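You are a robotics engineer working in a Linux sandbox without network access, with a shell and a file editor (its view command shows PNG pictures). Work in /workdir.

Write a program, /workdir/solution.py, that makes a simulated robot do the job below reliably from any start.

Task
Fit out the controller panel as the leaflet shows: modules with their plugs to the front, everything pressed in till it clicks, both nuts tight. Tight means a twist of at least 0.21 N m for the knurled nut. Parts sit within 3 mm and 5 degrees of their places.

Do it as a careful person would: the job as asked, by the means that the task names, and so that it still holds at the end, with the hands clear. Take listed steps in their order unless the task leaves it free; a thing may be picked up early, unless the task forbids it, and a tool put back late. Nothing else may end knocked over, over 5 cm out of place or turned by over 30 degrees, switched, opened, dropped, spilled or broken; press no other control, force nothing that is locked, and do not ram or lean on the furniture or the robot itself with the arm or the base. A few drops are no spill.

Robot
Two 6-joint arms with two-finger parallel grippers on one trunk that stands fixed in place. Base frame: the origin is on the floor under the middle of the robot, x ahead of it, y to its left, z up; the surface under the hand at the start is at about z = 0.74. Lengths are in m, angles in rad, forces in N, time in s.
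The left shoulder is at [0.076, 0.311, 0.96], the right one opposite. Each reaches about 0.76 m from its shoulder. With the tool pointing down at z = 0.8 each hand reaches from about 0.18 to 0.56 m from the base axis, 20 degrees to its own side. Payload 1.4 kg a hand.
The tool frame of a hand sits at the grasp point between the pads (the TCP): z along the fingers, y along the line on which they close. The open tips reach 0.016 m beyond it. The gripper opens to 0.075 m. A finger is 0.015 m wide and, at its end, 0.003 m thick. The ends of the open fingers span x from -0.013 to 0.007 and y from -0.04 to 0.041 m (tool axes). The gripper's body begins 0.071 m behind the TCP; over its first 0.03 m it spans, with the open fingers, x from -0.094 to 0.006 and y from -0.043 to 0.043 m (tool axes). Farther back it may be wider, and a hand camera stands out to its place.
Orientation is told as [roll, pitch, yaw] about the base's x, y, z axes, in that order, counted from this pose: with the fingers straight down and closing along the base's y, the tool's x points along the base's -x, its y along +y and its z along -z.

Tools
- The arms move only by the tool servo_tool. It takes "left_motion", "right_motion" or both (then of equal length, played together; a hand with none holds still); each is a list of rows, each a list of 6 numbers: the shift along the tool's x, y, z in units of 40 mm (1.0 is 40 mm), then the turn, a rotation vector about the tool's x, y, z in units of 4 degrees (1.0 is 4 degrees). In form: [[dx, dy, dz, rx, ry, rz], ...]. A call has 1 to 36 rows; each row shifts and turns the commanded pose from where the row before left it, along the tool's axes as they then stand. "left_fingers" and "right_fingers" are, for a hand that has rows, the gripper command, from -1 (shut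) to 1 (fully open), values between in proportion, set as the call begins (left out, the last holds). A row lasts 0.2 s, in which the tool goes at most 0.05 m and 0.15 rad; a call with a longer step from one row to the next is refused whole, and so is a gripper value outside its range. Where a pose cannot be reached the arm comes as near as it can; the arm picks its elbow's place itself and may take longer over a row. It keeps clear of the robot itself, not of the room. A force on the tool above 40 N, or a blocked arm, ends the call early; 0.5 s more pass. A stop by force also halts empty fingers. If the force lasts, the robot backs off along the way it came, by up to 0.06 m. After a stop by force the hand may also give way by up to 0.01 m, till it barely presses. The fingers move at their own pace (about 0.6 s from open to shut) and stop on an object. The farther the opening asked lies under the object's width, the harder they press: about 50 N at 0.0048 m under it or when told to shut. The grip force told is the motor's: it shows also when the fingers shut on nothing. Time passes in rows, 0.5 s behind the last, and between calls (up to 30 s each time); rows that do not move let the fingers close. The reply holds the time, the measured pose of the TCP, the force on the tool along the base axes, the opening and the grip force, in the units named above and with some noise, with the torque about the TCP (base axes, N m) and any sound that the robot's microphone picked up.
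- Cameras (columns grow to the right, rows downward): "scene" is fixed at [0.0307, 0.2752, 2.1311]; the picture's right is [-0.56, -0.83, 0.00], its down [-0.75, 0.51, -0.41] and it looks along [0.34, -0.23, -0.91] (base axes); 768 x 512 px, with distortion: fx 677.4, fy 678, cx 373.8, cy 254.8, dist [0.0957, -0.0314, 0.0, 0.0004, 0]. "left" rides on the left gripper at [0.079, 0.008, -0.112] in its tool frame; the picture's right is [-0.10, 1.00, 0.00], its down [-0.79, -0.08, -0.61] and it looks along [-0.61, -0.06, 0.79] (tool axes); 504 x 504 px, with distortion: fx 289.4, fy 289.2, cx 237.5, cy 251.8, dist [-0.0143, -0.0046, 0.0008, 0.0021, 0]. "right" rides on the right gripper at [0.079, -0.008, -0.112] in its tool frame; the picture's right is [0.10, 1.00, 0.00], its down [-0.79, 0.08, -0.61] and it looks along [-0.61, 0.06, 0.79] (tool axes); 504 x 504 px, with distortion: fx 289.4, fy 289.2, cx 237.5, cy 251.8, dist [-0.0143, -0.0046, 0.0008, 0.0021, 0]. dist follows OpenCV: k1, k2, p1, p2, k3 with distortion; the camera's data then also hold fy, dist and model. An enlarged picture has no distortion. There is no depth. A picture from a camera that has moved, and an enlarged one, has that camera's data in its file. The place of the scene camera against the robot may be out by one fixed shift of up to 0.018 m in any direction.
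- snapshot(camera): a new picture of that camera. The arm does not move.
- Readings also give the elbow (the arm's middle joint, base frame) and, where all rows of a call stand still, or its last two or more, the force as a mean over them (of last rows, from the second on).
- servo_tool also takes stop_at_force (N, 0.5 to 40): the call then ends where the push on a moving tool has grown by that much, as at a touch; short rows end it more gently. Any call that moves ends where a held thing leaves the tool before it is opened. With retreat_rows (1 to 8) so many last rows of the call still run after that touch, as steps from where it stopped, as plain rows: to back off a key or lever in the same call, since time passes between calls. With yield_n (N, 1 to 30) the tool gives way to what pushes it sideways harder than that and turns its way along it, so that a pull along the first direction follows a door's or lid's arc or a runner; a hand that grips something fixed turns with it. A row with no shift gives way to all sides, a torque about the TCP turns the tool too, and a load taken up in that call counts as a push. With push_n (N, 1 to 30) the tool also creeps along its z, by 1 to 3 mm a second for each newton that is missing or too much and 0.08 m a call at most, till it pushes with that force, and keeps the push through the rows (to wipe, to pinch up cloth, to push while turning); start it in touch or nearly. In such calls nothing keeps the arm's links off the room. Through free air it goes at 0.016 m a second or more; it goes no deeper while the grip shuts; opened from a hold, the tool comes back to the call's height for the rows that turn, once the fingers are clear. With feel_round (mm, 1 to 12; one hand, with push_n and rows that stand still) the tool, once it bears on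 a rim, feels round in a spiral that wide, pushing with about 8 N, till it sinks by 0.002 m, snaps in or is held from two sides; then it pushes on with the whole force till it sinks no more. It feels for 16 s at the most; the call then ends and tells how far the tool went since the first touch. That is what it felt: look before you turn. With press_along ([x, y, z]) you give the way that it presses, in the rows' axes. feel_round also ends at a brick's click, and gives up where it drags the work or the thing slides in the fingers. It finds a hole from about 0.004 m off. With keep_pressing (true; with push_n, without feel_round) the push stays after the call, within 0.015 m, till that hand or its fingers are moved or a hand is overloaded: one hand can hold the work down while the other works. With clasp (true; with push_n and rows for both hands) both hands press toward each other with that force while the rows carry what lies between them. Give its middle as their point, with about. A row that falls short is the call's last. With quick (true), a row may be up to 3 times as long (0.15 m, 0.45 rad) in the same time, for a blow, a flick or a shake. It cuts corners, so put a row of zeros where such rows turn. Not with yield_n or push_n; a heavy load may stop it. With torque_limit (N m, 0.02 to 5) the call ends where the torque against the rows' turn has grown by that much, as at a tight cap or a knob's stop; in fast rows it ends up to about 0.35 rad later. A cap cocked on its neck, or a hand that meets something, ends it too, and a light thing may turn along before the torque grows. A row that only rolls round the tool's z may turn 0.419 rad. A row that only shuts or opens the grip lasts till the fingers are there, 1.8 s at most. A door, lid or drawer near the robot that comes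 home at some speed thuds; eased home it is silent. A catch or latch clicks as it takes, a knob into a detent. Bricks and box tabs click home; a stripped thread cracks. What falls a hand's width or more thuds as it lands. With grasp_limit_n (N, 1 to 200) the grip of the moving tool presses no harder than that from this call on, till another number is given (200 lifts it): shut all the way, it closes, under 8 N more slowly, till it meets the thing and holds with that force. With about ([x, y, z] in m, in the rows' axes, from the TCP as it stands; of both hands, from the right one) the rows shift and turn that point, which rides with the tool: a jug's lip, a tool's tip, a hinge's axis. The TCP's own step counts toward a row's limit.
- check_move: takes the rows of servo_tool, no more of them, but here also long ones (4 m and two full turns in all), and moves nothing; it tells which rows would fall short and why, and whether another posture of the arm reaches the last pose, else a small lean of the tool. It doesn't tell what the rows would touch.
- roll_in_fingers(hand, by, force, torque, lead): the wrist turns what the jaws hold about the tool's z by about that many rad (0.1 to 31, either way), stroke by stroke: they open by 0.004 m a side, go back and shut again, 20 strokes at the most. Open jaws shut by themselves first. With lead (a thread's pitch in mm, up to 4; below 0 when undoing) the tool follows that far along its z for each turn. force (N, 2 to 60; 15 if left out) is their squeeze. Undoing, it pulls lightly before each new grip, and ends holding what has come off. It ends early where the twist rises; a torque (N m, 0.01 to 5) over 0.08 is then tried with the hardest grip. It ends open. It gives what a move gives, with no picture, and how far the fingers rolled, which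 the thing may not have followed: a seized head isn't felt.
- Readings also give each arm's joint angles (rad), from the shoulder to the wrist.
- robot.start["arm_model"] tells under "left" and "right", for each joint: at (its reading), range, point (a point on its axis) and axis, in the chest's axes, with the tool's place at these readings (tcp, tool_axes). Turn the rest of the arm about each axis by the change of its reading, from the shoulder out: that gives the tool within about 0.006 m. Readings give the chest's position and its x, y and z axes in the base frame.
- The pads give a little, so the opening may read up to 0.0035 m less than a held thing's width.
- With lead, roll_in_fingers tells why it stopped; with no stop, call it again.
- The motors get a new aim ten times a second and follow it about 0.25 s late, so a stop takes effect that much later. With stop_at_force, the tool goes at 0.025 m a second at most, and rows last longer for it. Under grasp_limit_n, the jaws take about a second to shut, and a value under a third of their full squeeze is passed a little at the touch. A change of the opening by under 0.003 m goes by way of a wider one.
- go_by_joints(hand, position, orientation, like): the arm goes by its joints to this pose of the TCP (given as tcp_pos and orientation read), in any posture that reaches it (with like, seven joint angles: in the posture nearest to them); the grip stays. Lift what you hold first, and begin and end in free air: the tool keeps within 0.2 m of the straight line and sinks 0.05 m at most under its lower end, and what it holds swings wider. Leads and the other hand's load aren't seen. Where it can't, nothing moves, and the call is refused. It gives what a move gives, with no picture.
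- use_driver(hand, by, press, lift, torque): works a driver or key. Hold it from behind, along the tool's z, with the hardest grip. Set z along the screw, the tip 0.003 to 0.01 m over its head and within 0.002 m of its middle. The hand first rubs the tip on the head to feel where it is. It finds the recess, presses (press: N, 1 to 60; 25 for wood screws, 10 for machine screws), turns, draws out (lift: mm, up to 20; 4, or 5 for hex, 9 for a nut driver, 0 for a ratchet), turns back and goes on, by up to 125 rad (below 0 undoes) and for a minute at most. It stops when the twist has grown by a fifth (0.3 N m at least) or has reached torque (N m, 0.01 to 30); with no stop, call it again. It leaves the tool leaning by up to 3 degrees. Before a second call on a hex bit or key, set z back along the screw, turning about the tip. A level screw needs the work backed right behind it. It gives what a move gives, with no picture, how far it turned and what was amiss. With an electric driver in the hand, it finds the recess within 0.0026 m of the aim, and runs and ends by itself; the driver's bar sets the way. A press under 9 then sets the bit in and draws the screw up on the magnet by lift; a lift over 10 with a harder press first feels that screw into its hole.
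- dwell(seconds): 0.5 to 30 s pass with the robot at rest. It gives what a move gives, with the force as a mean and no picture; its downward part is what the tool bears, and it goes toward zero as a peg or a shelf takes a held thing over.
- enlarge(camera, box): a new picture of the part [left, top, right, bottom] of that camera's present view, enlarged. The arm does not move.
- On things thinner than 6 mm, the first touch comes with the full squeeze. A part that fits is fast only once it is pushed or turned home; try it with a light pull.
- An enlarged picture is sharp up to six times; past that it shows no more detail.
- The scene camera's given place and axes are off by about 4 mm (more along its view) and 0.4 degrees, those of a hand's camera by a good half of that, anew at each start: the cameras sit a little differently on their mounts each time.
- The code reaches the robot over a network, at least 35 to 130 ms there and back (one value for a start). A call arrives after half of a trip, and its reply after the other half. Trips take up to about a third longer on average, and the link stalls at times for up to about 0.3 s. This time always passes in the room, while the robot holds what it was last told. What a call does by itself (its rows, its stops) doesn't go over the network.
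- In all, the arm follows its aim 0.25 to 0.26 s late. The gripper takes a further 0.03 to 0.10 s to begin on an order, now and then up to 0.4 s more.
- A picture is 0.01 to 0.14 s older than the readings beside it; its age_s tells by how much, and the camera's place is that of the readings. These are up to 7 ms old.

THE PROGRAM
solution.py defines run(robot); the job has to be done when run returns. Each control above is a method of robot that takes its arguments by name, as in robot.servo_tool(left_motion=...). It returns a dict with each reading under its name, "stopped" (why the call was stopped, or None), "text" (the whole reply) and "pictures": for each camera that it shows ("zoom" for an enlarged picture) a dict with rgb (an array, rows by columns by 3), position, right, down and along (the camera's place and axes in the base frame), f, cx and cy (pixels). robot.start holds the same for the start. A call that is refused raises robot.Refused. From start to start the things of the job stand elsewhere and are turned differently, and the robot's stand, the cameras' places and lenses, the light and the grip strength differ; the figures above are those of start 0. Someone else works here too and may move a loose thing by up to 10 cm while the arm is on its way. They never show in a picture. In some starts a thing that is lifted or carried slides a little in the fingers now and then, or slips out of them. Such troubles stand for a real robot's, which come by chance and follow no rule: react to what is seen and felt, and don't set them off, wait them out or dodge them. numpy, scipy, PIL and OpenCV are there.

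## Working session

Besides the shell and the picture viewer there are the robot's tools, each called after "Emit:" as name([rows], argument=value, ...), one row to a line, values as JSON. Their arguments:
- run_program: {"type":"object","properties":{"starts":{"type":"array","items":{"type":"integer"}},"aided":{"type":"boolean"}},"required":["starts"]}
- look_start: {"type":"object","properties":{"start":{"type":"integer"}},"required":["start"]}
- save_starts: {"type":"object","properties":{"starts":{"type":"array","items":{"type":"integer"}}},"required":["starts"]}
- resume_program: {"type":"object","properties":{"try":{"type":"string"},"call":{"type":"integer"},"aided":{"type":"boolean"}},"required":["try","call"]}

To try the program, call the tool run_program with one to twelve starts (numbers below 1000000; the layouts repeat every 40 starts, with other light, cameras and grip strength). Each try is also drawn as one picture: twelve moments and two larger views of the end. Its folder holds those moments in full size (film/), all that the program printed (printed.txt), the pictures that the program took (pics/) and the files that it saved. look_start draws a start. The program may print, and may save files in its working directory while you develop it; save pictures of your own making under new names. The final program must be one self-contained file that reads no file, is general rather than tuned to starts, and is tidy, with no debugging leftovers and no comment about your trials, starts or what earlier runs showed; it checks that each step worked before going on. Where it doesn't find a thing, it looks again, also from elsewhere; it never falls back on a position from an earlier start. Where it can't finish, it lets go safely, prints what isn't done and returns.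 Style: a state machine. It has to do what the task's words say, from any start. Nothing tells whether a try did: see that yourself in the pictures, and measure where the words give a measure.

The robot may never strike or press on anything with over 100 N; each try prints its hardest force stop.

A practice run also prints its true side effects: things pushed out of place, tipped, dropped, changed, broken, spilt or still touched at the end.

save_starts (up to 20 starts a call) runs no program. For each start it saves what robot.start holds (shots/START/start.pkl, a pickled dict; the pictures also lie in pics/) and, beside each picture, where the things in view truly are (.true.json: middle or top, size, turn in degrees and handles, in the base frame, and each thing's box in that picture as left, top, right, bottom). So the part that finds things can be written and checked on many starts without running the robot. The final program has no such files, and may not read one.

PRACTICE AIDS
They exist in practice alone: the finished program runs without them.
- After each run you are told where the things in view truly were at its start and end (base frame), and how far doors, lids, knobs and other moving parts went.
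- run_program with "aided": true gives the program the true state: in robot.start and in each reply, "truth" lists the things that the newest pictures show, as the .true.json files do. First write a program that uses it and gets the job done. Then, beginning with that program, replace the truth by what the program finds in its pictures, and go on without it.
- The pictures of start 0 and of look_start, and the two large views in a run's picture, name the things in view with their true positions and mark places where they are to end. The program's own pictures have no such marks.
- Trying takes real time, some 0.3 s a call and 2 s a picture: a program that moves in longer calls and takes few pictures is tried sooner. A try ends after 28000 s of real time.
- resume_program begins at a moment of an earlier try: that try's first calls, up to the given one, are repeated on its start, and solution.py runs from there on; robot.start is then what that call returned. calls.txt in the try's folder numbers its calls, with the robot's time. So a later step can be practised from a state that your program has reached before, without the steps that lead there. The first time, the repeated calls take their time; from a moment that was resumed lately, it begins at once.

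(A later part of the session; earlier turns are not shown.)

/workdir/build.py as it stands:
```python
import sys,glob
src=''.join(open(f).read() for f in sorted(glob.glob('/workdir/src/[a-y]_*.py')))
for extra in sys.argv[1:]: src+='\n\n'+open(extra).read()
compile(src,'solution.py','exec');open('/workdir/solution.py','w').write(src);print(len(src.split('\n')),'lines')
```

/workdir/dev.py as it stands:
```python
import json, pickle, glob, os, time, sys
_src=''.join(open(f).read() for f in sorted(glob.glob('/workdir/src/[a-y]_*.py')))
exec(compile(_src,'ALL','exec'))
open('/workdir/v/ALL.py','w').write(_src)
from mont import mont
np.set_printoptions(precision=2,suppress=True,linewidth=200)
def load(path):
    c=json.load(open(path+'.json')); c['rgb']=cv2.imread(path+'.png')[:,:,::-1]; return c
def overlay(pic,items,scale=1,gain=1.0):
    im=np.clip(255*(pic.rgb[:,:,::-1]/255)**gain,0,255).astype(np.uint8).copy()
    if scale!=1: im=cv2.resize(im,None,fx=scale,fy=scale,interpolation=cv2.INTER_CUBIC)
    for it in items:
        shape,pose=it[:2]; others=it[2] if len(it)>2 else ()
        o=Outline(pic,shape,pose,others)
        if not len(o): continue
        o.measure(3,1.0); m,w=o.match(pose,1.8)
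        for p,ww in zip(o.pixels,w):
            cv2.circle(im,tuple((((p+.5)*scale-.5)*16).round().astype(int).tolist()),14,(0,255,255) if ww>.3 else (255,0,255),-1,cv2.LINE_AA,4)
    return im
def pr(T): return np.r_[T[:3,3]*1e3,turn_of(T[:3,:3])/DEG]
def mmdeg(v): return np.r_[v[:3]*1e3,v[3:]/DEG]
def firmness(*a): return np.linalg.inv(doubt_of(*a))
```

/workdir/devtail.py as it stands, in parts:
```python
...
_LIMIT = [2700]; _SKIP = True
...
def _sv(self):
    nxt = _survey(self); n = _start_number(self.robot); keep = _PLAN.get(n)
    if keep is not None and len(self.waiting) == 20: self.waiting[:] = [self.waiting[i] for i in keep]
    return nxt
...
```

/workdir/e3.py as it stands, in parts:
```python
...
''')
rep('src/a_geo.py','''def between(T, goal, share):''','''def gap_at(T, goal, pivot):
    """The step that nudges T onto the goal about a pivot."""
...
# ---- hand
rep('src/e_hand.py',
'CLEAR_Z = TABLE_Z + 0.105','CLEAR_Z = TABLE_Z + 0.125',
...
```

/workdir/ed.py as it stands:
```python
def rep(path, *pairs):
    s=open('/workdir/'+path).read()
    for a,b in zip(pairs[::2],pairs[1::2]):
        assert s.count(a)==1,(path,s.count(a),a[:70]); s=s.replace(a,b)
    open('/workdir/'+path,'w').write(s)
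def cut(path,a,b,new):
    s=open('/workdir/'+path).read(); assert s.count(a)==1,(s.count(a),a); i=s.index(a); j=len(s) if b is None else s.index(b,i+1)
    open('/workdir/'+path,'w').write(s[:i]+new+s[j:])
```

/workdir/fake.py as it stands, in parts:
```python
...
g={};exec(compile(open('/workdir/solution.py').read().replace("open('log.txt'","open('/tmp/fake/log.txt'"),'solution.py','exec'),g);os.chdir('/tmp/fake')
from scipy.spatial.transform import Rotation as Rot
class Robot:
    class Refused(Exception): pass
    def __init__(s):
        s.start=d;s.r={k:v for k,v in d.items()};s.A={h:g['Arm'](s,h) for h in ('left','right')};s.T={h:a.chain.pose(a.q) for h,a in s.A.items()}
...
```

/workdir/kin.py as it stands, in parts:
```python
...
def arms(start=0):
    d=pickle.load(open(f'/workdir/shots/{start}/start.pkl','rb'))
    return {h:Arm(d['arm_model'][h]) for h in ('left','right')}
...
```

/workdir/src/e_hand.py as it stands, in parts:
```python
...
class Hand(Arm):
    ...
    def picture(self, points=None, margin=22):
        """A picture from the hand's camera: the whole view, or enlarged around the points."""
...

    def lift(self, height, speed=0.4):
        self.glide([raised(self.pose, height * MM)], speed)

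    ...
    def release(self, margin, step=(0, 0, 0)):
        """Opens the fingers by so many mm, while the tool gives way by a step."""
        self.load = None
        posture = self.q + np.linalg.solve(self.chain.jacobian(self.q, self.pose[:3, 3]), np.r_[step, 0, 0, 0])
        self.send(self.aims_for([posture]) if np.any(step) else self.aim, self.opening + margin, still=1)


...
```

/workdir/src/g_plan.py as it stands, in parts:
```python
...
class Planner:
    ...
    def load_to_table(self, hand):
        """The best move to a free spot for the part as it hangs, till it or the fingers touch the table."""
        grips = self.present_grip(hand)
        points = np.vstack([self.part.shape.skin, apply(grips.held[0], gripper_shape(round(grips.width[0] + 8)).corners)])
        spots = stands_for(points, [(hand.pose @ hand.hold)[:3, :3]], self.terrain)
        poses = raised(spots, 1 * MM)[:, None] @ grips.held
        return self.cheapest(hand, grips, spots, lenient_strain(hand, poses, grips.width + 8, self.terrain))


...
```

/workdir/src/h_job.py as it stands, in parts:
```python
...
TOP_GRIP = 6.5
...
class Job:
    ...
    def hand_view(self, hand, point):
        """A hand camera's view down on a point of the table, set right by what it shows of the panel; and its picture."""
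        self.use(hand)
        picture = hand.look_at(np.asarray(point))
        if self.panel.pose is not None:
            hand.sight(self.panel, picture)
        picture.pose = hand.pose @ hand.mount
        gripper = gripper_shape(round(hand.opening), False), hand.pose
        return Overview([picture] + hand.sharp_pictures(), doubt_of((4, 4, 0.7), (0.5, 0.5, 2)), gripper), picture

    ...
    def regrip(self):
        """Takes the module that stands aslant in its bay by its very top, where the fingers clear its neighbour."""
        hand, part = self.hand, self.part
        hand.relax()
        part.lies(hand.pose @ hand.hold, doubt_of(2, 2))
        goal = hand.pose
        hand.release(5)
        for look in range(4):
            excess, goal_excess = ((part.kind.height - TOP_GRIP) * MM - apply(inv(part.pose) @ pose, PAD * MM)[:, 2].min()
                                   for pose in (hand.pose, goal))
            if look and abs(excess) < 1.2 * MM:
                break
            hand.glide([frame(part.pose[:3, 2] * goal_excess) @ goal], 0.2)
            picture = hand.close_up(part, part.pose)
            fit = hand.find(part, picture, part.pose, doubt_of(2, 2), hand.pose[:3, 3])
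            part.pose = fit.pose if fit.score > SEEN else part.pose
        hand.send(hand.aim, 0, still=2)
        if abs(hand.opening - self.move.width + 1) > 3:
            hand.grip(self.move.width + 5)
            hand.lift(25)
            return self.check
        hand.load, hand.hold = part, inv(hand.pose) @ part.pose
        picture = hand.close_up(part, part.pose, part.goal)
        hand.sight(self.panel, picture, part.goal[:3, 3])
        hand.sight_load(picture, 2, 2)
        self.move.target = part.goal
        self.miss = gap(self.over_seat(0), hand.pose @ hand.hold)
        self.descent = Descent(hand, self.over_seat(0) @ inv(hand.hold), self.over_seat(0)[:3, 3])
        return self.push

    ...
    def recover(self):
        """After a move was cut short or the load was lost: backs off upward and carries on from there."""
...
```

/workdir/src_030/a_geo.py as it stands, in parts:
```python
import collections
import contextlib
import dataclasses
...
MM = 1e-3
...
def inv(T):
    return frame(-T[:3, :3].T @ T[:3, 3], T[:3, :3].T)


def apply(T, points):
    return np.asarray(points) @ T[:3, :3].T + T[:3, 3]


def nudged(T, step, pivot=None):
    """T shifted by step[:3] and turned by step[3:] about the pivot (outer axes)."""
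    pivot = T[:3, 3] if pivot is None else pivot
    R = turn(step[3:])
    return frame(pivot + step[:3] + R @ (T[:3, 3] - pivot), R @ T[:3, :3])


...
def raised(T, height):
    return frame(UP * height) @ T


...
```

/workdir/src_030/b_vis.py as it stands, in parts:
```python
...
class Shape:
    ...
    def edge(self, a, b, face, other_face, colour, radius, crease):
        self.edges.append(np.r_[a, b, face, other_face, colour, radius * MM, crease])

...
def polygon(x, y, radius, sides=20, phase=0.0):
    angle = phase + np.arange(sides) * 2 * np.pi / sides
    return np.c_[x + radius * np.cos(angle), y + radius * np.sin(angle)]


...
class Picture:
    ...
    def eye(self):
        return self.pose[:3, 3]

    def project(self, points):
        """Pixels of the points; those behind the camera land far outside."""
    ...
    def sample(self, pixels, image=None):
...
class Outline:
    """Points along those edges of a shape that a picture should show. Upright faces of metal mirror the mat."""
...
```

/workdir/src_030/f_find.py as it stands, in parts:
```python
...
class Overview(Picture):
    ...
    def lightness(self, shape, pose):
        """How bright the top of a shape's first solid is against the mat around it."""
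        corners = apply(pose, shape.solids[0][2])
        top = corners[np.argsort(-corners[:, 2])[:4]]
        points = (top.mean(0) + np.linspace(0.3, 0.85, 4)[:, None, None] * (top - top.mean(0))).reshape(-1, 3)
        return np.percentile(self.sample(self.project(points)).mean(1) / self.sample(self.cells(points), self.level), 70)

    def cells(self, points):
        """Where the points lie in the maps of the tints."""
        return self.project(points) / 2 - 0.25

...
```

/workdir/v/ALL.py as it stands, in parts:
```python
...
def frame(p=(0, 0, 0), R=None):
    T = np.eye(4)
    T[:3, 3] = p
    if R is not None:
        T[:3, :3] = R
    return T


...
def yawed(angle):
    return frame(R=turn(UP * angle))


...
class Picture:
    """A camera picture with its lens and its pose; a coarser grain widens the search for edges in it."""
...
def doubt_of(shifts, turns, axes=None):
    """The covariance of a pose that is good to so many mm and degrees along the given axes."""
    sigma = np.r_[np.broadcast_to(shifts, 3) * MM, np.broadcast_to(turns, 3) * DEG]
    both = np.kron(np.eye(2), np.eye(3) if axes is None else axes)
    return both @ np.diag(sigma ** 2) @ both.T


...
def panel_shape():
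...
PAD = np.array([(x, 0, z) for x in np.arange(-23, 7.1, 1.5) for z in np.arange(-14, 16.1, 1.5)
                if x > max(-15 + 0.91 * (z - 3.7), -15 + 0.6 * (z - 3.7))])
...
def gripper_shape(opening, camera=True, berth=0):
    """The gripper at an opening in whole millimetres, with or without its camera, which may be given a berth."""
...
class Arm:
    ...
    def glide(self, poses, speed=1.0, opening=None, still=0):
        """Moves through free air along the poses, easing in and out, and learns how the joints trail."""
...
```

```bash
cd /workdir; cat src/b_vis.py
```

```text
# ---------------------------------------------------------------- shapes

class Shape:
    """A rigid thing made of convex solids and of outlines on their faces (given in mm)."""

    def __init__(self):
        self.solids = []
        self.paints = []
        self.edges = []

    def prism(self, outline, z0, z1, colour, radius=0.0, smooth=False, creases=True):
        """An upright prism over a counter-clockwise outline; without a colour it only hides and blocks."""
        outline = np.asarray(outline, float)
        low = np.c_[outline, np.full(len(outline), z0)] * MM
        high = np.c_[outline, np.full(len(outline), z1)] * MM
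        along = np.roll(low, -1, 0) - low
        sides = unit(np.c_[along[:, 1], -along[:, 0], along[:, 2]])
        normals = np.vstack([sides, UP, -UP])
        offsets = np.r_[(sides * low).sum(1), z1 * MM, -z0 * MM]
        self.solids.append((normals, offsets, np.vstack([low, high])))
        self.paints.append(colour)
        if colour is not None:
            for i in range(len(outline)):
                j = (i + 1) % len(outline)
                self.edge(high[i], high[j], sides[i], UP, colour, radius, creases)
                self.edge(low[i], low[j], sides[i], -UP, colour, radius, creases)
                self.edge(low[j], high[j], sides[i], sides[j], colour, 0 if smooth else radius, creases and not smooth)
        return self

    def box(self, x, y, z, colour, **look):
        return self.prism(rectangle(x, y), z[0], z[1], colour, **look)

    def hull(self, points):
        points = np.asarray(points, float) * MM
        planes = np.unique(ConvexHull(points).equations.round(7), axis=0)
        self.solids.append((planes[:, :3], -planes[:, 3], points))
        self.paints.append(None)
        return self

    def opening(self, outline, z, colour, face=UP):
        """The rim of a hole in a level face of the given colour."""
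        rim = np.c_[outline, np.full(len(outline), z)] * MM
        for a, b in zip(rim, np.roll(rim, -1, 0)):
            self.edge(b, a, face, face, colour, 0, True)
        return self

    def joined(self, other, pose):
        """This shape with another fixed to it."""
        both, R = Shape(), pose[:3, :3]
        both.solids = self.solids + [(normals @ R.T, offsets + normals @ R.T @ pose[:3, 3], apply(pose, corners))
                                     for normals, offsets, corners in other.solids]
        both.paints = self.paints + other.paints
        both.edges = self.edges + [np.r_[apply(pose, row[:3]), apply(pose, row[3:6]), R @ row[6:9], R @ row[9:12],
                                         row[12:]] for row in other.edges]
        return both

    def edge(self, a, b, face, other_face, colour, radius, crease):
        self.edges.append(np.r_[a, b, face, other_face, colour, radius * MM, crease])

    def table(self):
        return np.array(self.edges, float)

    def corners(self):
        return np.vstack([solid[2] for solid in self.solids])

    def skin(self):
        """Points all over the solids, closer together on the small ones."""
        skin = []
        for _, _, corners in self.solids:
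            spacing = np.clip(np.linalg.norm(np.ptp(corners, axis=0)) / 14, 3 * MM, 9 * MM)
            shares = np.array([(i, j, 16 - i - j) for i in range(17) for j in range(17 - i)]) / 16
            points = (shares @ corners[ConvexHull(corners).simplices]).reshape(-1, 3)
            cells = (points / (spacing * np.array([1, 0.5, 1]))).round()
            skin += [corners, points[np.unique(cells, axis=0, return_index=True)[1]]]
        return np.vstack(skin)

    def hides(self, eye, points, slack=0.0):
        """Which of the points lie behind or inside a solid, seen from the eye (own axes)."""
        rays = points - eye
        hidden = np.zeros(len(points), bool)
        for normals, offsets, _ in self.solids:
            room = offsets + slack - normals @ eye
            rate = rays @ normals.T
            reach = room / np.where(np.abs(rate) < 1e-12, 1e-12, rate)
            enter = np.where(rate < 0, reach, 0).max(1)
            leave = np.where(rate >= 0, reach, 1).min(1)
            hidden |= (enter < leave) & (enter < 1)
        return hidden

    def top_under(self, point):
        """The height of the highest upright solid under or over a point (own axes), or 0."""
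        return max([0.0] + [corners[:, 2].max() for normals, offsets, corners in self.solids
                            if (normals[:-2] @ point < offsets[:-2]).all()])


def rectangle(x, y):
    return np.array([[x[0], y[0]], [x[1], y[0]], [x[1], y[1]], [x[0], y[1]]], float)


def polygon(x, y, radius, sides=20, phase=0.0):
    angle = phase + np.arange(sides) * 2 * np.pi / sides
    return np.c_[x + radius * np.cos(angle), y + radius * np.sin(angle)]


def around(middle, half):
    return middle - half, middle + half


# ---------------------------------------------------------------- pictures

class Picture:
    """A camera picture with its lens and its pose; a coarser grain widens the search for edges in it."""

    def __init__(self, shot, pose=None, grain=1.0):
        self.rgb = np.asarray(shot["rgb"], np.float32)
        self.grain = grain
        axes = np.array([shot["right"], shot["down"], shot["along"]], float).T
        self.pose = frame(shot["position"], Rotation.from_matrix(axes).as_matrix()) if pose is None else pose
        self.focal = np.array([shot["f"], shot.get("fy", shot["f"])], float)
        self.centre = np.array([shot["cx"], shot["cy"]], float)
        self.dist = np.array(shot.get("dist", np.zeros(5)), float)
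        self.size = np.array(self.rgb.shape[1::-1])

    @property
    def eye(self):
        return self.pose[:3, 3]

    def project(self, points):
        """Pixels of the points; those behind the camera land far outside."""
        local = (np.asarray(points) - self.eye) @ self.pose[:3, :3]
        xy = local[..., :2] / np.maximum(local[..., 2:], 1e-3)
        x, y = xy[..., 0], xy[..., 1]
        r2 = np.minimum(x * x + y * y, 1.8)
        k1, k2, p1, p2, k3 = self.dist
        gain = 1 + r2 * (k1 + r2 * (k2 + r2 * k3))
        x0, y0 = np.clip(x, -1.3, 1.3), np.clip(y, -1.3, 1.3)
        bent = np.stack([x * gain + 2 * p1 * x0 * y0 + p2 * (r2 + 2 * x0 * x0),
                         y * gain + 2 * p2 * x0 * y0 + p1 * (r2 + 2 * y0 * y0)], -1)
        return np.where(local[..., 2:] > 0.01, bent * self.focal + self.centre, -1e4)

    def rays(self, pixels):
        matrix = np.array([[self.focal[0], 0, self.centre[0]], [0, self.focal[1], self.centre[1]], [0, 0, 1]])
        xy = cv2.undistortPoints(np.asarray(pixels, float).reshape(-1, 1, 2), matrix, self.dist)[:, 0]
        return unit(np.c_[xy, np.ones(len(xy))] @ self.pose[:3, :3].T)

    def inside(self, pixels, margin=3):
        return ((pixels > margin) & (pixels < self.size - 1 - margin)).all(-1)

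    def sample(self, pixels, image=None):
        flat = np.asarray(pixels, np.float32).reshape(-1, 2)
        count = len(flat)
        flat = np.vstack([flat, np.zeros((-count % 1024 or (count == 0) * 1024, 2), np.float32)])
        image = self.rgb if image is None else image
        out = cv2.remap(image, flat.reshape(-1, 1024, 2), None, cv2.INTER_LINEAR, borderMode=cv2.BORDER_REPLICATE)
        return out.reshape((-1,) + image.shape[2:])[:count].reshape(np.shape(pixels)[:-1] + image.shape[2:])


def likeness(seen, colour):
    """How well (0 to 1) a seen colour fits a paint under unknown shading.
    A mirror may show any colour, and brass may glare white."""
    colour = np.asarray(colour, np.float32)
    shade = np.clip((seen * colour).sum(-1) / ((colour * colour).sum(-1) + 1), 0.3, 1.45)
    miss = np.linalg.norm(seen - shade[..., None] * colour, axis=-1)
    fit = np.where(colour.any(-1), 1 / (1 + (miss / (14 + 0.17 * np.linalg.norm(seen, axis=-1))) ** 4), 0.7)
    return np.maximum(fit, ramp(seen[..., :2].min(-1), 180, 225) * (colour == PAINT["brass"]).all(-1))


class Outline:
    """Points along those edges of a shape that a picture should show. Upright faces of metal mirror the mat."""

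    def __init__(self, picture, shape, pose, others=(), spacing=7.0, limit=700):
        self.picture = picture
        table = shape.table
        eye = apply(inv(pose), picture.eye)
        sight = unit(eye - (table[:, :3] + table[:, 3:6]) / 2)
        facing = np.c_[(table[:, 6:9] * sight).sum(1), (table[:, 9:12] * sight).sum(1)]
        rim = (facing.max(1) > 0) & (facing.min(1) <= 0)
        crease = (facing.min(1) > 0.08) & (table[:, 16] > 0)
        ends = picture.project(apply(pose, table[:, :6].reshape(-1, 2, 3)))
        length = np.minimum(np.linalg.norm(ends[:, 1] - ends[:, 0], axis=1), 1500)
        counts = np.where(rim | crease, np.maximum(np.round(length / spacing - 0.3), length > 2.5), 0).astype(int)
        edge = np.repeat(np.arange(len(table)), counts)
        share = (np.arange(len(edge)) - np.repeat(np.cumsum(counts) - counts, counts) + 0.7) / (counts[edge] + 0.4)
        points = self.points_on(table, edge, share, rim[edge], eye)
        keep = np.flatnonzero(picture.inside(picture.project(apply(pose, points)), 4))
        keep = keep[np.linspace(0, len(keep) - 1, min(len(keep), 2 * limit)).astype(int)]
        near = points[keep] + unit(eye - points[keep]) * (0.4 * MM + 3 * table[edge[keep], 15:16])
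        shown = ~shape.hides(eye, near, -0.05 * MM)
        for other, other_pose, slack in others:
            back = inv(other_pose)
            shown &= ~other.hides(apply(back, picture.eye), apply(back @ pose, near), slack)
        keep = keep[shown]
        keep = keep[np.linspace(0, len(keep) - 1, min(len(keep), limit)).astype(int)]
        self.edge, self.share, self.rim, self.points = edge[keep], share[keep], rim[edge[keep]], points[keep]
        row = table[self.edge]
        upright = np.maximum(row[:, 6:9] @ pose[2, :3], row[:, 9:12] @ pose[2, :3]) < 0.6
        metal = (row[:, None, 12:15] == [PAINT["tin"], PAINT["brass"]]).all(2).any(1)
        self.colour = row[:, 12:15] * ~(upright & metal)[:, None]
        self.trust = np.where((self.rim | (row[:, 15] == 0)) & self.colour.any(1), 1.0, 0.4)
        self.span = np.minimum(length[self.edge] / np.maximum(counts[self.edge], 1), spacing)
        along = unit(row[:, 3:6] - row[:, :3])
        self.pixels = picture.project(apply(pose, self.points))
        self.along = unit(picture.project(apply(pose, self.points + along * 1e-4)) - self.pixels)
        self.normal = self.along[:, ::-1] * [1, -1]
        outward = np.where(self.rim[:, None], row[:, 6:9] + row[:, 9:12], np.cross(along, row[:, 6:9]))
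        side = ((picture.project(apply(pose, self.points + outward * 1e-4)) - self.pixels) * self.normal).sum(1)
        self.normal *= np.where(side < 0, -1, 1)[:, None]

    @staticmethod
    def points_on(table, edge, share, rim, eye):
        row = table[edge]
        points = row[:, :3] + (row[:, 3:6] - row[:, :3]) * share[:, None]
        corner = row[:, 6:9] + row[:, 9:12]
        grazed = unit(np.cross(row[:, 3:6] - row[:, :3], points - eye))
        grazed *= np.sign((grazed * corner).sum(1))[:, None]
        return points + row[:, 15:16] * (np.where(rim[:, None], grazed, unit(corner)) - corner)

    def __len__(self):
        return len(self.points)

    def measure(self, reach, blur):
        """Finds up to three colour steps across the outline at each point."""
        steps = np.arange(-reach - 5, reach + 6)
        slide = np.linspace(-0.4, 0.4, 5)[None, :, None] * self.span[:, None, None] * self.along[:, None, :]
        grid = (self.pixels[:, None, :] + slide)[:, None] + steps[None, :, None, None] * self.normal[:, None, None, :]
        profile = self.picture.sample(grid).mean(2)
        slope = np.linalg.norm(ndimage.gaussian_filter1d(profile, blur, axis=1, order=1), axis=2)
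        level = ndimage.gaussian_filter1d(np.linalg.norm(profile, axis=2), 2.5, axis=1)
        contrast = slope / (level + 90)
        strength = contrast ** 2 / (contrast ** 2 + 0.012 ** 2) * (0.55 + np.minimum(contrast / 0.2, 0.45))
        strength *= np.roll(likeness(profile, self.colour[:, None, :]), 3, axis=1)
        peak = (slope >= np.roll(slope, 1, 1)) & (slope > np.roll(slope, -1, 1)) & (np.abs(steps) <= reach)
        strength *= peak & self.picture.inside(grid[:, :, 2], 1)
        best = np.argsort(-strength, axis=1)[:, :3].clip(1, len(steps) - 2)
        before, at, after = (np.take_along_axis(slope, best + k, 1) for k in (-1, 0, 1))
        fine = np.clip(0.5 * (before - after) / np.minimum(before - 2 * at + after, -1e-6), -0.5, 0.5)
        self.offsets = steps[best] + fine
        self.strength = np.take_along_axis(strength, best, 1)

    def match(self, pose, width):
        """Each point's miss (px) to its likeliest colour step, and that step's weight."""
        moved = ((self.picture.project(apply(pose, self.points)) - self.pixels) * self.normal).sum(1)
        miss = self.offsets - moved[:, None]
        weight = self.strength / (1 + (miss / width) ** 2) ** 2
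        best = weight.argmax(1)[:, None]
        return np.take_along_axis(miss, best, 1)[:, 0], np.take_along_axis(weight, best, 1)[:, 0]

    def slopes(self, pose, pivot):
        """How each point moves across the outline (px) as the pose is nudged."""
        points = apply(pose, self.points)
        here = self.picture.project(points)
        by_shift = np.stack([((self.picture.project(points + d) - here) * self.normal).sum(1)
                             for d in np.eye(3) * 1e-5], 1) / 1e-5
        return np.c_[by_shift, np.cross(points - pivot, by_shift)]


class Fit:
    """A pose found in pictures: with the share of its outline that was met, and its uncertainty."""

    def __init__(self, pose, score=0.0, count=0, doubt=None):
        self.pose, self.score, self.count, self.doubt = pose, score, count, doubt


def doubt_of(shifts, turns, axes=None):
    """The covariance of a pose that is good to so many mm and degrees along the given axes."""
    sigma = np.r_[np.broadcast_to(shifts, 3) * MM, np.broadcast_to(turns, 3) * DEG]
    both = np.kron(np.eye(2), np.eye(3) if axes is None else axes)
    return both @ np.diag(sigma ** 2) @ both.T


def fit_pose(pictures, shape, start, doubt, others=(), reaches=(10, 5, 3), guess=None, pivot=None):
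    """Draws a shape's edges onto the colour steps of the pictures, held near a guess with this doubt."""
    prior = np.linalg.inv(doubt)
    guess = start if guess is None else guess
    anchor = np.zeros(3) if pivot is None else apply(inv(guess), pivot)
    pose = start
    for reach in reaches:
        outlines = [o for o in (Outline(p, shape, pose, others) for p in pictures) if len(o)]
        if sum(map(len, outlines)) < 12:
            return Fit(pose)
        for outline in outlines:
            outline.measure(round(reach * outline.picture.grain), 1.0 if reach < 8 else 1.3)
        for width in np.geomspace(0.8 * reach, max(1.0, 0.2 * reach), 6):
            centre = apply(pose, anchor)
            away = np.r_[apply(guess, anchor) - centre, gap(pose, guess)[3:]]
            normal, pull = prior.copy(), prior @ away
            for outline in outlines:
                miss, weight = outline.match(pose, width * outline.picture.grain)
                slopes = outline.slopes(pose, centre)
                weighted = slopes.T * (weight * outline.trust / (1.0 + 0.5 * width ** 2) / outline.picture.grain)
                normal += weighted @ slopes
                pull += weighted @ miss
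            pose = nudged(pose, np.linalg.solve(normal, pull), centre)
    met = np.concatenate([np.minimum(o.match(pose, 1.8 * o.picture.grain)[1] / 0.45, 1) * o.trust for o in outlines])
    score = met.sum() / sum(o.trust.sum() for o in outlines)
    return Fit(pose, score, len(met), np.linalg.inv(normal))


def sweep(picture, shape, guesses, doubt, pivot, others=(), keep=3):
    """Slides the guesses across the picture as far as the doubt allows; gives the poses that match best."""
    tried = []
    for guess in guesses:
        outline = Outline(picture, shape, guess, others, limit=200)
        if len(outline) < 12:
            continue
        root = np.linalg.cholesky(doubt)
        points = apply(guess, outline.points)
        moves = np.array([picture.project(apply(nudged(np.eye(4), 0.1 * step, pivot), points)) - outline.pixels
                          for step in root.T]) / 0.1
        drift = moves.mean(1)
        _, sizes, ways = np.linalg.svd((moves - drift[:, None]).reshape(6, -1).T, full_matrices=False)
        radius = np.clip(3 * np.linalg.norm(drift, 2), 5, 70)
        count = min(3, int(sizes[0] / np.sqrt(len(points)) / max(1.5, radius / 15)))
        for share in np.linspace(-2, 2, 2 * count + 1) if count else [0]:
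            step = root @ (share * (ways[0] - np.linalg.pinv(drift.T) @ drift.T @ ways[0]))
            tried.append((nudged(guess, step, pivot), root @ np.linalg.pinv(drift.T), radius))
    if not tried:
        return []
    radius = max(entry[2] for entry in tried)
    scale = max(1.0, radius / 22)
    smooth = cv2.GaussianBlur(picture.rgb, (0, 0), 1.1 * scale)
    level = np.linalg.norm(smooth, axis=2)[..., None] + 90
    dx, dy = (cv2.Sobel(smooth, cv2.CV_32F, *d, scale=scale / 8) / level for d in ((1, 0), (0, 1)))
    tensor = np.dstack([(dx * dx).sum(2), (dx * dy).sum(2), (dy * dy).sum(2)])
    ticks = np.arange(-radius, radius + 0.1, 1.5 * scale)
    slides = np.stack(np.meshgrid(ticks, ticks), -1)
    paints, found = {}, []
    for pose, follow, _ in tried:
        outline = Outline(picture, shape, pose, others, limit=200)
        if len(outline) < 12:
            continue
        spots = outline.pixels + slides[:, :, None, :]
        nx, ny = outline.normal.T
        t = picture.sample(spots, tensor)
        across = t[..., 0] * nx * nx + 2 * t[..., 1] * nx * ny + t[..., 2] * ny * ny
        vote = np.maximum(3 * across - 2 * (t[..., 0] + t[..., 2]), 0)
        vote = np.sqrt(vote / (vote + 0.035 ** 2)) * picture.inside(spots, 0)
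        for colour in np.unique(outline.colour, axis=0):
            if tuple(colour) not in paints:
                paints[tuple(colour)] = likeness(smooth, colour).astype(np.float32)
            own = (outline.colour == colour).all(1)
            inner = spots[:, :, own] - outline.normal[own] * (1.5 + 1.5 * scale)
            vote[:, :, own] *= picture.sample(inner, paints[tuple(colour)])
        score = (vote * outline.trust).sum(2) / (outline.trust.sum() + 8)
        for row, column in np.argwhere((score == ndimage.maximum_filter(score, 7)) & (score > 0.6 * score.max())):
            found.append((score[row, column], nudged(pose, follow @ slides[row, column], pivot)))
    return [pose for _, pose in sorted(found, key=lambda entry: -entry[0])[:keep]]


def find_pose(pictures, shape, guess, doubt, pivot, others=(), good=0.8):
    """Fits a shape at the guess and, unless that is plainly right, wherever else the doubt lets it be."""
    def merit(fit):
        miss = gap_at(guess, fit.pose, pivot)
        return fit.score - 0.01 * np.clip(miss @ np.linalg.solve(doubt, miss) - 8, 0, 25)

    fits = [fit_pose(pictures, shape, guess, doubt, others, pivot=pivot)]
    if fits[0].score < good:
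        fits += [fit_pose(pictures, shape, start, doubt, others, (12, 7, 4, 3), guess, pivot)
                 for start in sweep(pictures[0], shape, [guess], doubt, pivot, others)]
    return max(fits, key=merit)
```

```bash
cd /workdir; python build.py; awk 'length>120{print FILENAME": "FNR": "length}' src/*.py; python - <<'E'
import ast,re,collections
s=open('solution.py').read(); t=ast.parse(s)
names=collections.Counter(re.findall(r'[A-Za-z_]\w*',s))
for n in ast.walk(t):
    if isinstance(n,(ast.FunctionDef,ast.ClassDef)) and names[n.name]<2: print('unused def',n.name)
    if isinstance(n,ast.Name) and isinstance(n.ctx,ast.Store) and names[n.id]<2: print('unused name',n.id,n.lineno)
    if isinstance(n,ast.Attribute) and isinstance(n.ctx,ast.Store):
        if not any(isinstance(m,ast.Attribute) and isinstance(m.ctx,ast.Load) and m.attr==n.attr for m in ast.walk(t)): print('attr never read',n.attr)
    if isinstance(n,ast.FunctionDef):
        loads={m.id for m in ast.walk(n) if isinstance(m,ast.Name) and isinstance(m.ctx,ast.Load)}
        for a in n.args.args:
            if a.arg not in loads and a.arg!='self': print('unused arg',n.name,a.arg)
        for m in ast.walk(n):
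            if isinstance(m,ast.Name) and isinstance(m.ctx,ast.Store) and m.id not in loads and m.id!='_': print('unused local',n.name,m.id)
        # defaults never overridden
        ds=n.args.args[len(n.args.args)-len(n.args.defaults):]
        for a in ds:
            pos=[x.arg for x in n.args.args if x.arg!='self'].index(a.arg); used=False
            for c in ast.walk(t):
                if isinstance(c,ast.Call):
                    nm=c.func.attr if isinstance(c.func,ast.Attribute) else getattr(c.func,'id','')
                    if nm==n.name and (len(c.args)>pos or any(k.arg in (a.arg,None) for k in c.keywords) or any(isinstance(x,ast.Starred) for x in c.args)): used=True
            if not used and n.name!='__init__': print('default never overridden',n.name,a.arg)
E
grep -n "#" solution.py | grep -v "# -----" | cut -c1-170
```

```text
2798 lines
src/f_find.py: 83: 121
src/g_plan.py: 298: 122
src/h_job.py: 68: 122
src/h_job.py: 522: 122
default never overridden polygon phase
default never overridden sweep keep
unused def __len__
default never overridden lift speed
attr never read share
502:# The panel's frame lies in the middle of its plate, on the table, with x pointing away from the robot.
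598:    foot: float  # how far it reaches into its socket
599:    touch: float  # how far above its seat it first meets the panel
600:    catch: float  # how far above its seat it stays till it is pressed or screwed home
601:    period: float  # the turn after which it looks the same
602:    depths: tuple  # how far under its top the fingertips may go
603:    skews: tuple = (0,)  # by how many degrees the fingers may come down askew and turn it as they shut
864:        # For each joint: how far it rests from its aim, and how far it trails that aim when it moves.
867:        # The errors of the readings: each joint's offset, play and sag, then a shift of the whole arm.
1306:        # For each spot near the goal, the odds that the hole is truly there; and the spot to try next.
2510:            # It rests on the stud, so what height it seems to have is an error along the line of sight.
```

```bash
cd /workdir; python - <<'E'
from ed import *
rep('src/a_geo.py','import collections\n','''"""Fits out the controller panel: modules, plugs, relays, fuses, the bar and its two nuts, in the leaflet's order.

Things are found by drawing their known shapes onto the camera pictures. The hand's camera also measures the held part
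against the panel, which takes out the errors of the soft arms. The class Job at the end is the state machine:

    survey > calibrate > take_stock > tour > choose > ... > finish

and from choose, for each part:

    plan > approach > pick > carry > hover > land (> adjust > land) > push > let_go > check (> press) > fitted
    a nut goes on from let_go by reach_nut > screw > tighten > fitted

What isn't where it was is sought again (look_around, find); what is gripped badly is put down and taken anew
(set_down); a move that is cut short leads to recover.
"""
import collections
''')
rep('src/b_vis.py','''def polygon(x, y, radius, sides=20, phase=0.0):
    angle = phase + np.arange(sides) * 2 * np.pi / sides''','''def polygon(x, y, radius, sides):
    angle = np.arange(sides) * 2 * np.pi / sides''',
'''def sweep(picture, shape, guesses, doubt, pivot, others=(), keep=3):
    """Slides the guesses across the picture as far as the doubt allows; gives the poses that match best."""
    tried = []
    for guess in guesses:
        outline = Outline(picture, shape, guess, others, limit=200)
        if len(outline) < 12:
            continue
        root = np.linalg.cholesky(doubt)
        points = apply(guess, outline.points)
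        moves = np.array([picture.project(apply(nudged(np.eye(4), 0.1 * step, pivot), points)) - outline.pixels
                          for step in root.T]) / 0.1
        drift = moves.mean(1)
        _, sizes, ways = np.linalg.svd((moves - drift[:, None]).reshape(6, -1).T, full_matrices=False)
        radius = np.clip(3 * np.linalg.norm(drift, 2), 5, 70)
        count = min(3, int(sizes[0] / np.sqrt(len(points)) / max(1.5, radius / 15)))
        for share in np.linspace(-2, 2, 2 * count + 1) if count else [0]:
            step = root @ (share * (ways[0] - np.linalg.pinv(drift.T) @ drift.T @ ways[0]))
            tried.append((nudged(guess, step, pivot), root @ np.linalg.pinv(drift.T), radius))
    if not tried:
        return []
    radius = max(entry[2] for entry in tried)
    scale''','''def sweep(picture, shape, guess, doubt, pivot, others):
    """Slides a guess across the picture as far as the doubt allows; gives the three poses that match best."""
    outline = Outline(picture, shape, guess, others, limit=200)
    if len(outline) < 12:
        return []
    root = np.linalg.cholesky(doubt)
    points = apply(guess, outline.points)
    moves = np.array([picture.project(apply(nudged(np.eye(4), 0.1 * step, pivot), points)) - outline.pixels
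                      for step in root.T]) / 0.1
    drift = moves.mean(1)
    _, sizes, ways = np.linalg.svd((moves - drift[:, None]).reshape(6, -1).T, full_matrices=False)
    radius = np.clip(3 * np.linalg.norm(drift, 2), 5, 70)
    count = min(3, int(sizes[0] / np.sqrt(len(points)) / max(1.5, radius / 15)))
    follow = root @ np.linalg.pinv(drift.T)
    warp = root @ ways[0] - follow @ drift.T @ ways[0]
    scale''',
'''    for pose, follow, _ in tried:
        outline''','''    for share in np.linspace(-2, 2, 2 * count + 1) if count else [0]:
        pose = nudged(guess, share * warp, pivot)
        outline''',
'''key=lambda entry: -entry[0])[:keep]]''','''key=lambda entry: -entry[0])[:3]]''',
'sweep(pictures[0], shape, [guess], doubt','sweep(pictures[0], shape, guess, doubt',
'self.edge, self.share, self.rim, self.points = edge[keep], share[keep], rim[edge[keep]], points[keep]','self.edge, self.rim, self.points = edge[keep], rim[edge[keep]], points[keep]')
rep('src/e_hand.py','''    def lift(self, height, speed=0.4):
        self.glide([raised(self.pose, height * MM)], speed)''','''    def lift(self, height):
        self.glide([raised(self.pose, height * MM)], 0.4)''')
rep('src/f_find.py','''        return np.percentile(self.sample(self.project(points)).mean(1) / self.sample(self.cells(points), self.level), 70)''',
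'''        levels = self.sample(self.project(points)).mean(1) / self.sample(self.cells(points), self.level)
        return np.percentile(levels, 70)''')
rep('src/g_plan.py','''        points = np.vstack([self.part.shape.skin, apply(grips.held[0], gripper_shape(round(grips.width[0] + 8)).corners)])
''','''        gripper = apply(grips.held[0], gripper_shape(round(grips.width[0] + 8)).corners)
        points = np.vstack([self.part.shape.skin, gripper])
''')
rep('src/h_job.py','''"""A hand camera's view down on a point of the table, set right by what it shows of the panel; and its picture."""''',
'''"""A hand camera's view down on a point of the table, set right by the panel if it shows; and its picture."""''',
'''            excess, goal_excess = ((part.kind.height - TOP_GRIP) * MM - apply(inv(part.pose) @ pose, PAD * MM)[:, 2].min()
                                   for pose in (hand.pose, goal))
''','''            excess, goal_excess = (level - apply(inv(part.pose) @ pose, PAD * MM)[:, 2].min()
                                   for pose in (hand.pose, goal))
''','''        goal = hand.pose
        hand.release(5)
''','''        goal, level = hand.pose, (part.kind.height - TOP_GRIP) * MM
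        hand.release(5)
''')
E
grep -n "polygon(" src/*.py | cut -c1-150; grep -n "\.share\|\.lift(.*," src/*.py *.py | grep -v "^solution" | head; cat fake.py | head -50
```

```text
src/b_vis.py:105:def polygon(x, y, radius, sides):
src/c_parts.py:40:        shape.prism(polygon(x, y, 7, 6), 3, STUD_SHOULDER, PAINT["steel"])
src/c_parts.py:41:        shape.prism(polygon(x, y, 4, 16), STUD_SHOULDER, STUD_TOP, PAINT["steel"], smooth=True, creases=False)
src/c_parts.py:74:        rim = polygon(side * BAR_HOLE, 0, 4.6, 12)
src/c_parts.py:80:    shape = Shape().prism(polygon(0, 0, 12.85, 24), 7, 15.1, paint, smooth=True)
src/c_parts.py:81:    shape.prism(polygon(0, 0, 13.85, 24), 5.05, 14.2, paint, smooth=True, creases=False)
src/c_parts.py:82:    shape.prism(polygon(0, 0, 8, 12), 0, 7, paint, smooth=True, creases=False)
src/c_parts.py:83:    bore = polygon(0, 0, 4.4, 12)
bal.py:17:                o.dP=np.stack([(Outline.points_on(t,o.edge,o.share,o.rim,eye)-o.points)/.05 for t in T],2)
e2.py:53:        hand.lift(45, 0.5)
fing1.py:42:            dP=np.stack([(Outline.points_on(fingers({**P,k:P[k]+.05},op).table,o.edge,o.share,o.rim,eye)-o.points)/.05 for k in free],2)
t4.py:23:            q=p.copy();q[k]+=.05;pts=Outline.points_on(relay(q,PAINT[c]).table,o.edge,o.share,o.rim,eye)
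t8.py:34:            q=p.copy();q[k]+=.05;pts=Outline.points_on(nut(q).table,o.edge,o.share,o.rim,eye)
"""A crude stand-in robot (no physics, start pictures only) to catch programming errors before a real try."""
import pickle,json,sys,os,numpy as np,copy
os.makedirs('/tmp/fake',exist_ok=True)
d=pickle.load(open('/workdir/shots/0/start.pkl','rb'));d['truth']=json.load(open('/workdir/shots/0/pics/000_scene.true.json'))['things']
g={};exec(compile(open('/workdir/solution.py').read().replace("open('log.txt'","open('/tmp/fake/log.txt'"),'solution.py','exec'),g);os.chdir('/tmp/fake')
from scipy.spatial.transform import Rotation as Rot
class Robot:
    class Refused(Exception): pass
    def __init__(s):
        s.start=d;s.r={k:v for k,v in d.items()};s.A={h:g['Arm'](s,h) for h in ('left','right')};s.T={h:a.chain.pose(a.q) for h,a in s.A.items()}
    def reply(s,p={}):
        s.r['left_finger_force']=s.r['right_finger_force']=50;s.r['pictures']=p;s.r['text']='';return dict(s.r)
    def servo_tool(s,**k):
        for h,a in s.A.items():
            rows=k.get(h+'_motion',[]);assert len(rows)<=36
            for r in rows:
                r=np.array(r);assert np.linalg.norm(r[:3])*.04<=.05 and np.linalg.norm(r[3:])*4*np.pi/180<=.15
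                s.T[h]=s.T[h]@g['frame'](r[:3]*.04,g['turn'](r[3:]*4*np.pi/180));s.r['t']+=.2
            a.q=a.chain.inverse(s.T[h])
            if rows and a.chain.slack(a.q)<-.1: print('unreachable',h,a.chain.slack(a.q))
            s.r[h+'_tcp_pos']=s.T[h][:3,3];s.r[h+'_orientation']=Rot.from_matrix(s.T[h][:3,:3]@g['TOOL_DOWN']).as_euler('xyz');s.r[h+'_joint angles']=np.insert(a.q,2,0)
            if h+'_fingers' in k: s.r[h+'_opening']=max(.0375*(k[h+'_fingers']+1),J[0].move.width*1e-3 if J[0].move else 0)
        s.r['t']+=.6
        return s.reply()
    def go_by_joints(s,**k): return s.reply()
    def snapshot(s,camera): return s.reply({camera:dict(d['pictures'][camera])})
    def enlarge(s,camera,box): return s.reply({'zoom':dict(d['pictures'][camera])})
g['SEEN']=-1
_f=g['_find']
def ff(pictures,shape,guess,doubt,pivot,others=(),**k):
    if len(sys.argv)>1:_f(pictures,shape,guess,doubt,pivot,others,**k)
    return g['Fit'](guess,1,100,doubt*.1)
g['_find']=ff
_s=g['_search'];g['_search']=lambda views,*a: _s(views[-1:],*a) if len(views)>1 else (g['Fit'](None),None)
J=[];_ji=g['Job'].__init__
def ji(s,r): _ji(s,r);J.append(s)
g['Job'].__init__=ji
Robot.enlarge=lambda s,camera,box: s.reply({'zoom':dict(d['pictures'][camera])})
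_p=g['Descent'].press
def pp(s,*a,**k): _p(s,*a,**k);(s.hand.sounds.append("snap") if a[0]>10 else 0);s.hand.send(s.path[-1]+(s.path[-1]-s.path[-2])*(1 if a[0]>10 or J[0].part.kind.name=="module" else 4))
g['Descent'].press=pp
_r=g['Descent'].run
def rr(s,*a,**k): _r(s,*a,**k);s.hand.send(s.path[-1]+(s.path[-1]-s.path[-2])*(2 if J[0].part.kind.name=='nut' else 4 if J[0].part.kind.name=='bar' else 0))
g['Descent'].run=rr
g['run'](Robot());print(os.popen('tail -3 /tmp/fake/log.txt').read())
```

```bash
cd /workdir; cat > tsw.py <<'E'
from dev import *
old={}; exec(''.join(open(f).read() for f in sorted(glob.glob('/workdir/src_030/[a-c]_*.py'))),old)
c=load('shots/0/pics/000_scene'); pic=Picture(c); sh=panel_shape(); g=frame([.58,.035,.74])@yawed(.03); D=doubt_of(12,4)
a=sweep(pic,sh,g,D,g[:3,3],()); b=old['sweep'](pic,sh,[g],D,g[:3,3],())
print(len(a),len(b),np.abs(np.array(a)-np.array(b)).max())
E
python tsw.py; cat plan_toss.py; cat > plan.py <<'E'
_PLAN = {}; _TOSS = set(); _DROPS = {5, 14, 47}; _SEED = 3
_BLIND = {162}; _BLACK = set()
E
python build.py starts.py plan.py devtail.py; timeout 400 python fake.py
```

```text
3 3 0.0
_NU = [18, 19]
_PLAN = {2: [0, 2], 3: [3, 4], 6: [1, 3], 15: [0, 4], 17: _NU, 18: _NU, 19: [18], 0: _NU, 5: [18], 9: [17], 13: [17], 12: [17]}
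_TOSS = set(_PLAN); _DROPS = set(); _SEED = 7
3007 lines
gave up on brass nut
gave up on brass nut
The panel is fitted out.
[1749 2406s] !!!! GIVING UP on brass nut
[1751 2409s] == choose brass nut
[1751 2409s] == finish brass nut
```

```bash
cd /workdir; python - <<'E'
from ed import *
rep('devtail.py',"keep = _PLAN.get(n)\n","keep = _PLAN.get(n); _LIMIT[0] = 1000 if n in _TOSS else 2100\n")
E
cat > plan.py <<'E'
_PLAN = {3: [3, 4], 17: [18, 19], 9: [17]}; _TOSS = set(_PLAN); _DROPS = {5, 14}; _SEED = 3
_BLIND = {162}; _BLACK = set()
E
python build.py starts.py plan.py devtail.py; timeout 400 python fake.py; rm -rf src_030; cp -r src src_030
(while true; do echo $(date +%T) $(free -m | awk '/Mem/{print $3,$7}') $(cat /sys/fs/cgroup/memory.current 2>/dev/null); sleep 20; done > /tmp/mem030.txt 2>&1 &) 
```

```text
3007 lines
gave up on brass nut
dev time limit
[1545 2101s]    fit#479 panel 1.00/100 d [0. 0. 0. 0. 0. 0.] prior [4.7 5.2 4.8 1.  1.  0.8] post [1.5 1.6 1.5 0.3 0.3 0.3] 0.0s
[1545 2101s]    fit#480 brass nut 1.00/100 d [0. 0. 0. 0. 0. 0.] prior [0.7 0.7 2.5 1.  1.  1. ] post [0.2 0.2 0.8 0.3 0.3 0.3] 0.0s
[1545 2101s]     height 0.0 start err [-0. -0.  0. -0.  0. -0.]
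```

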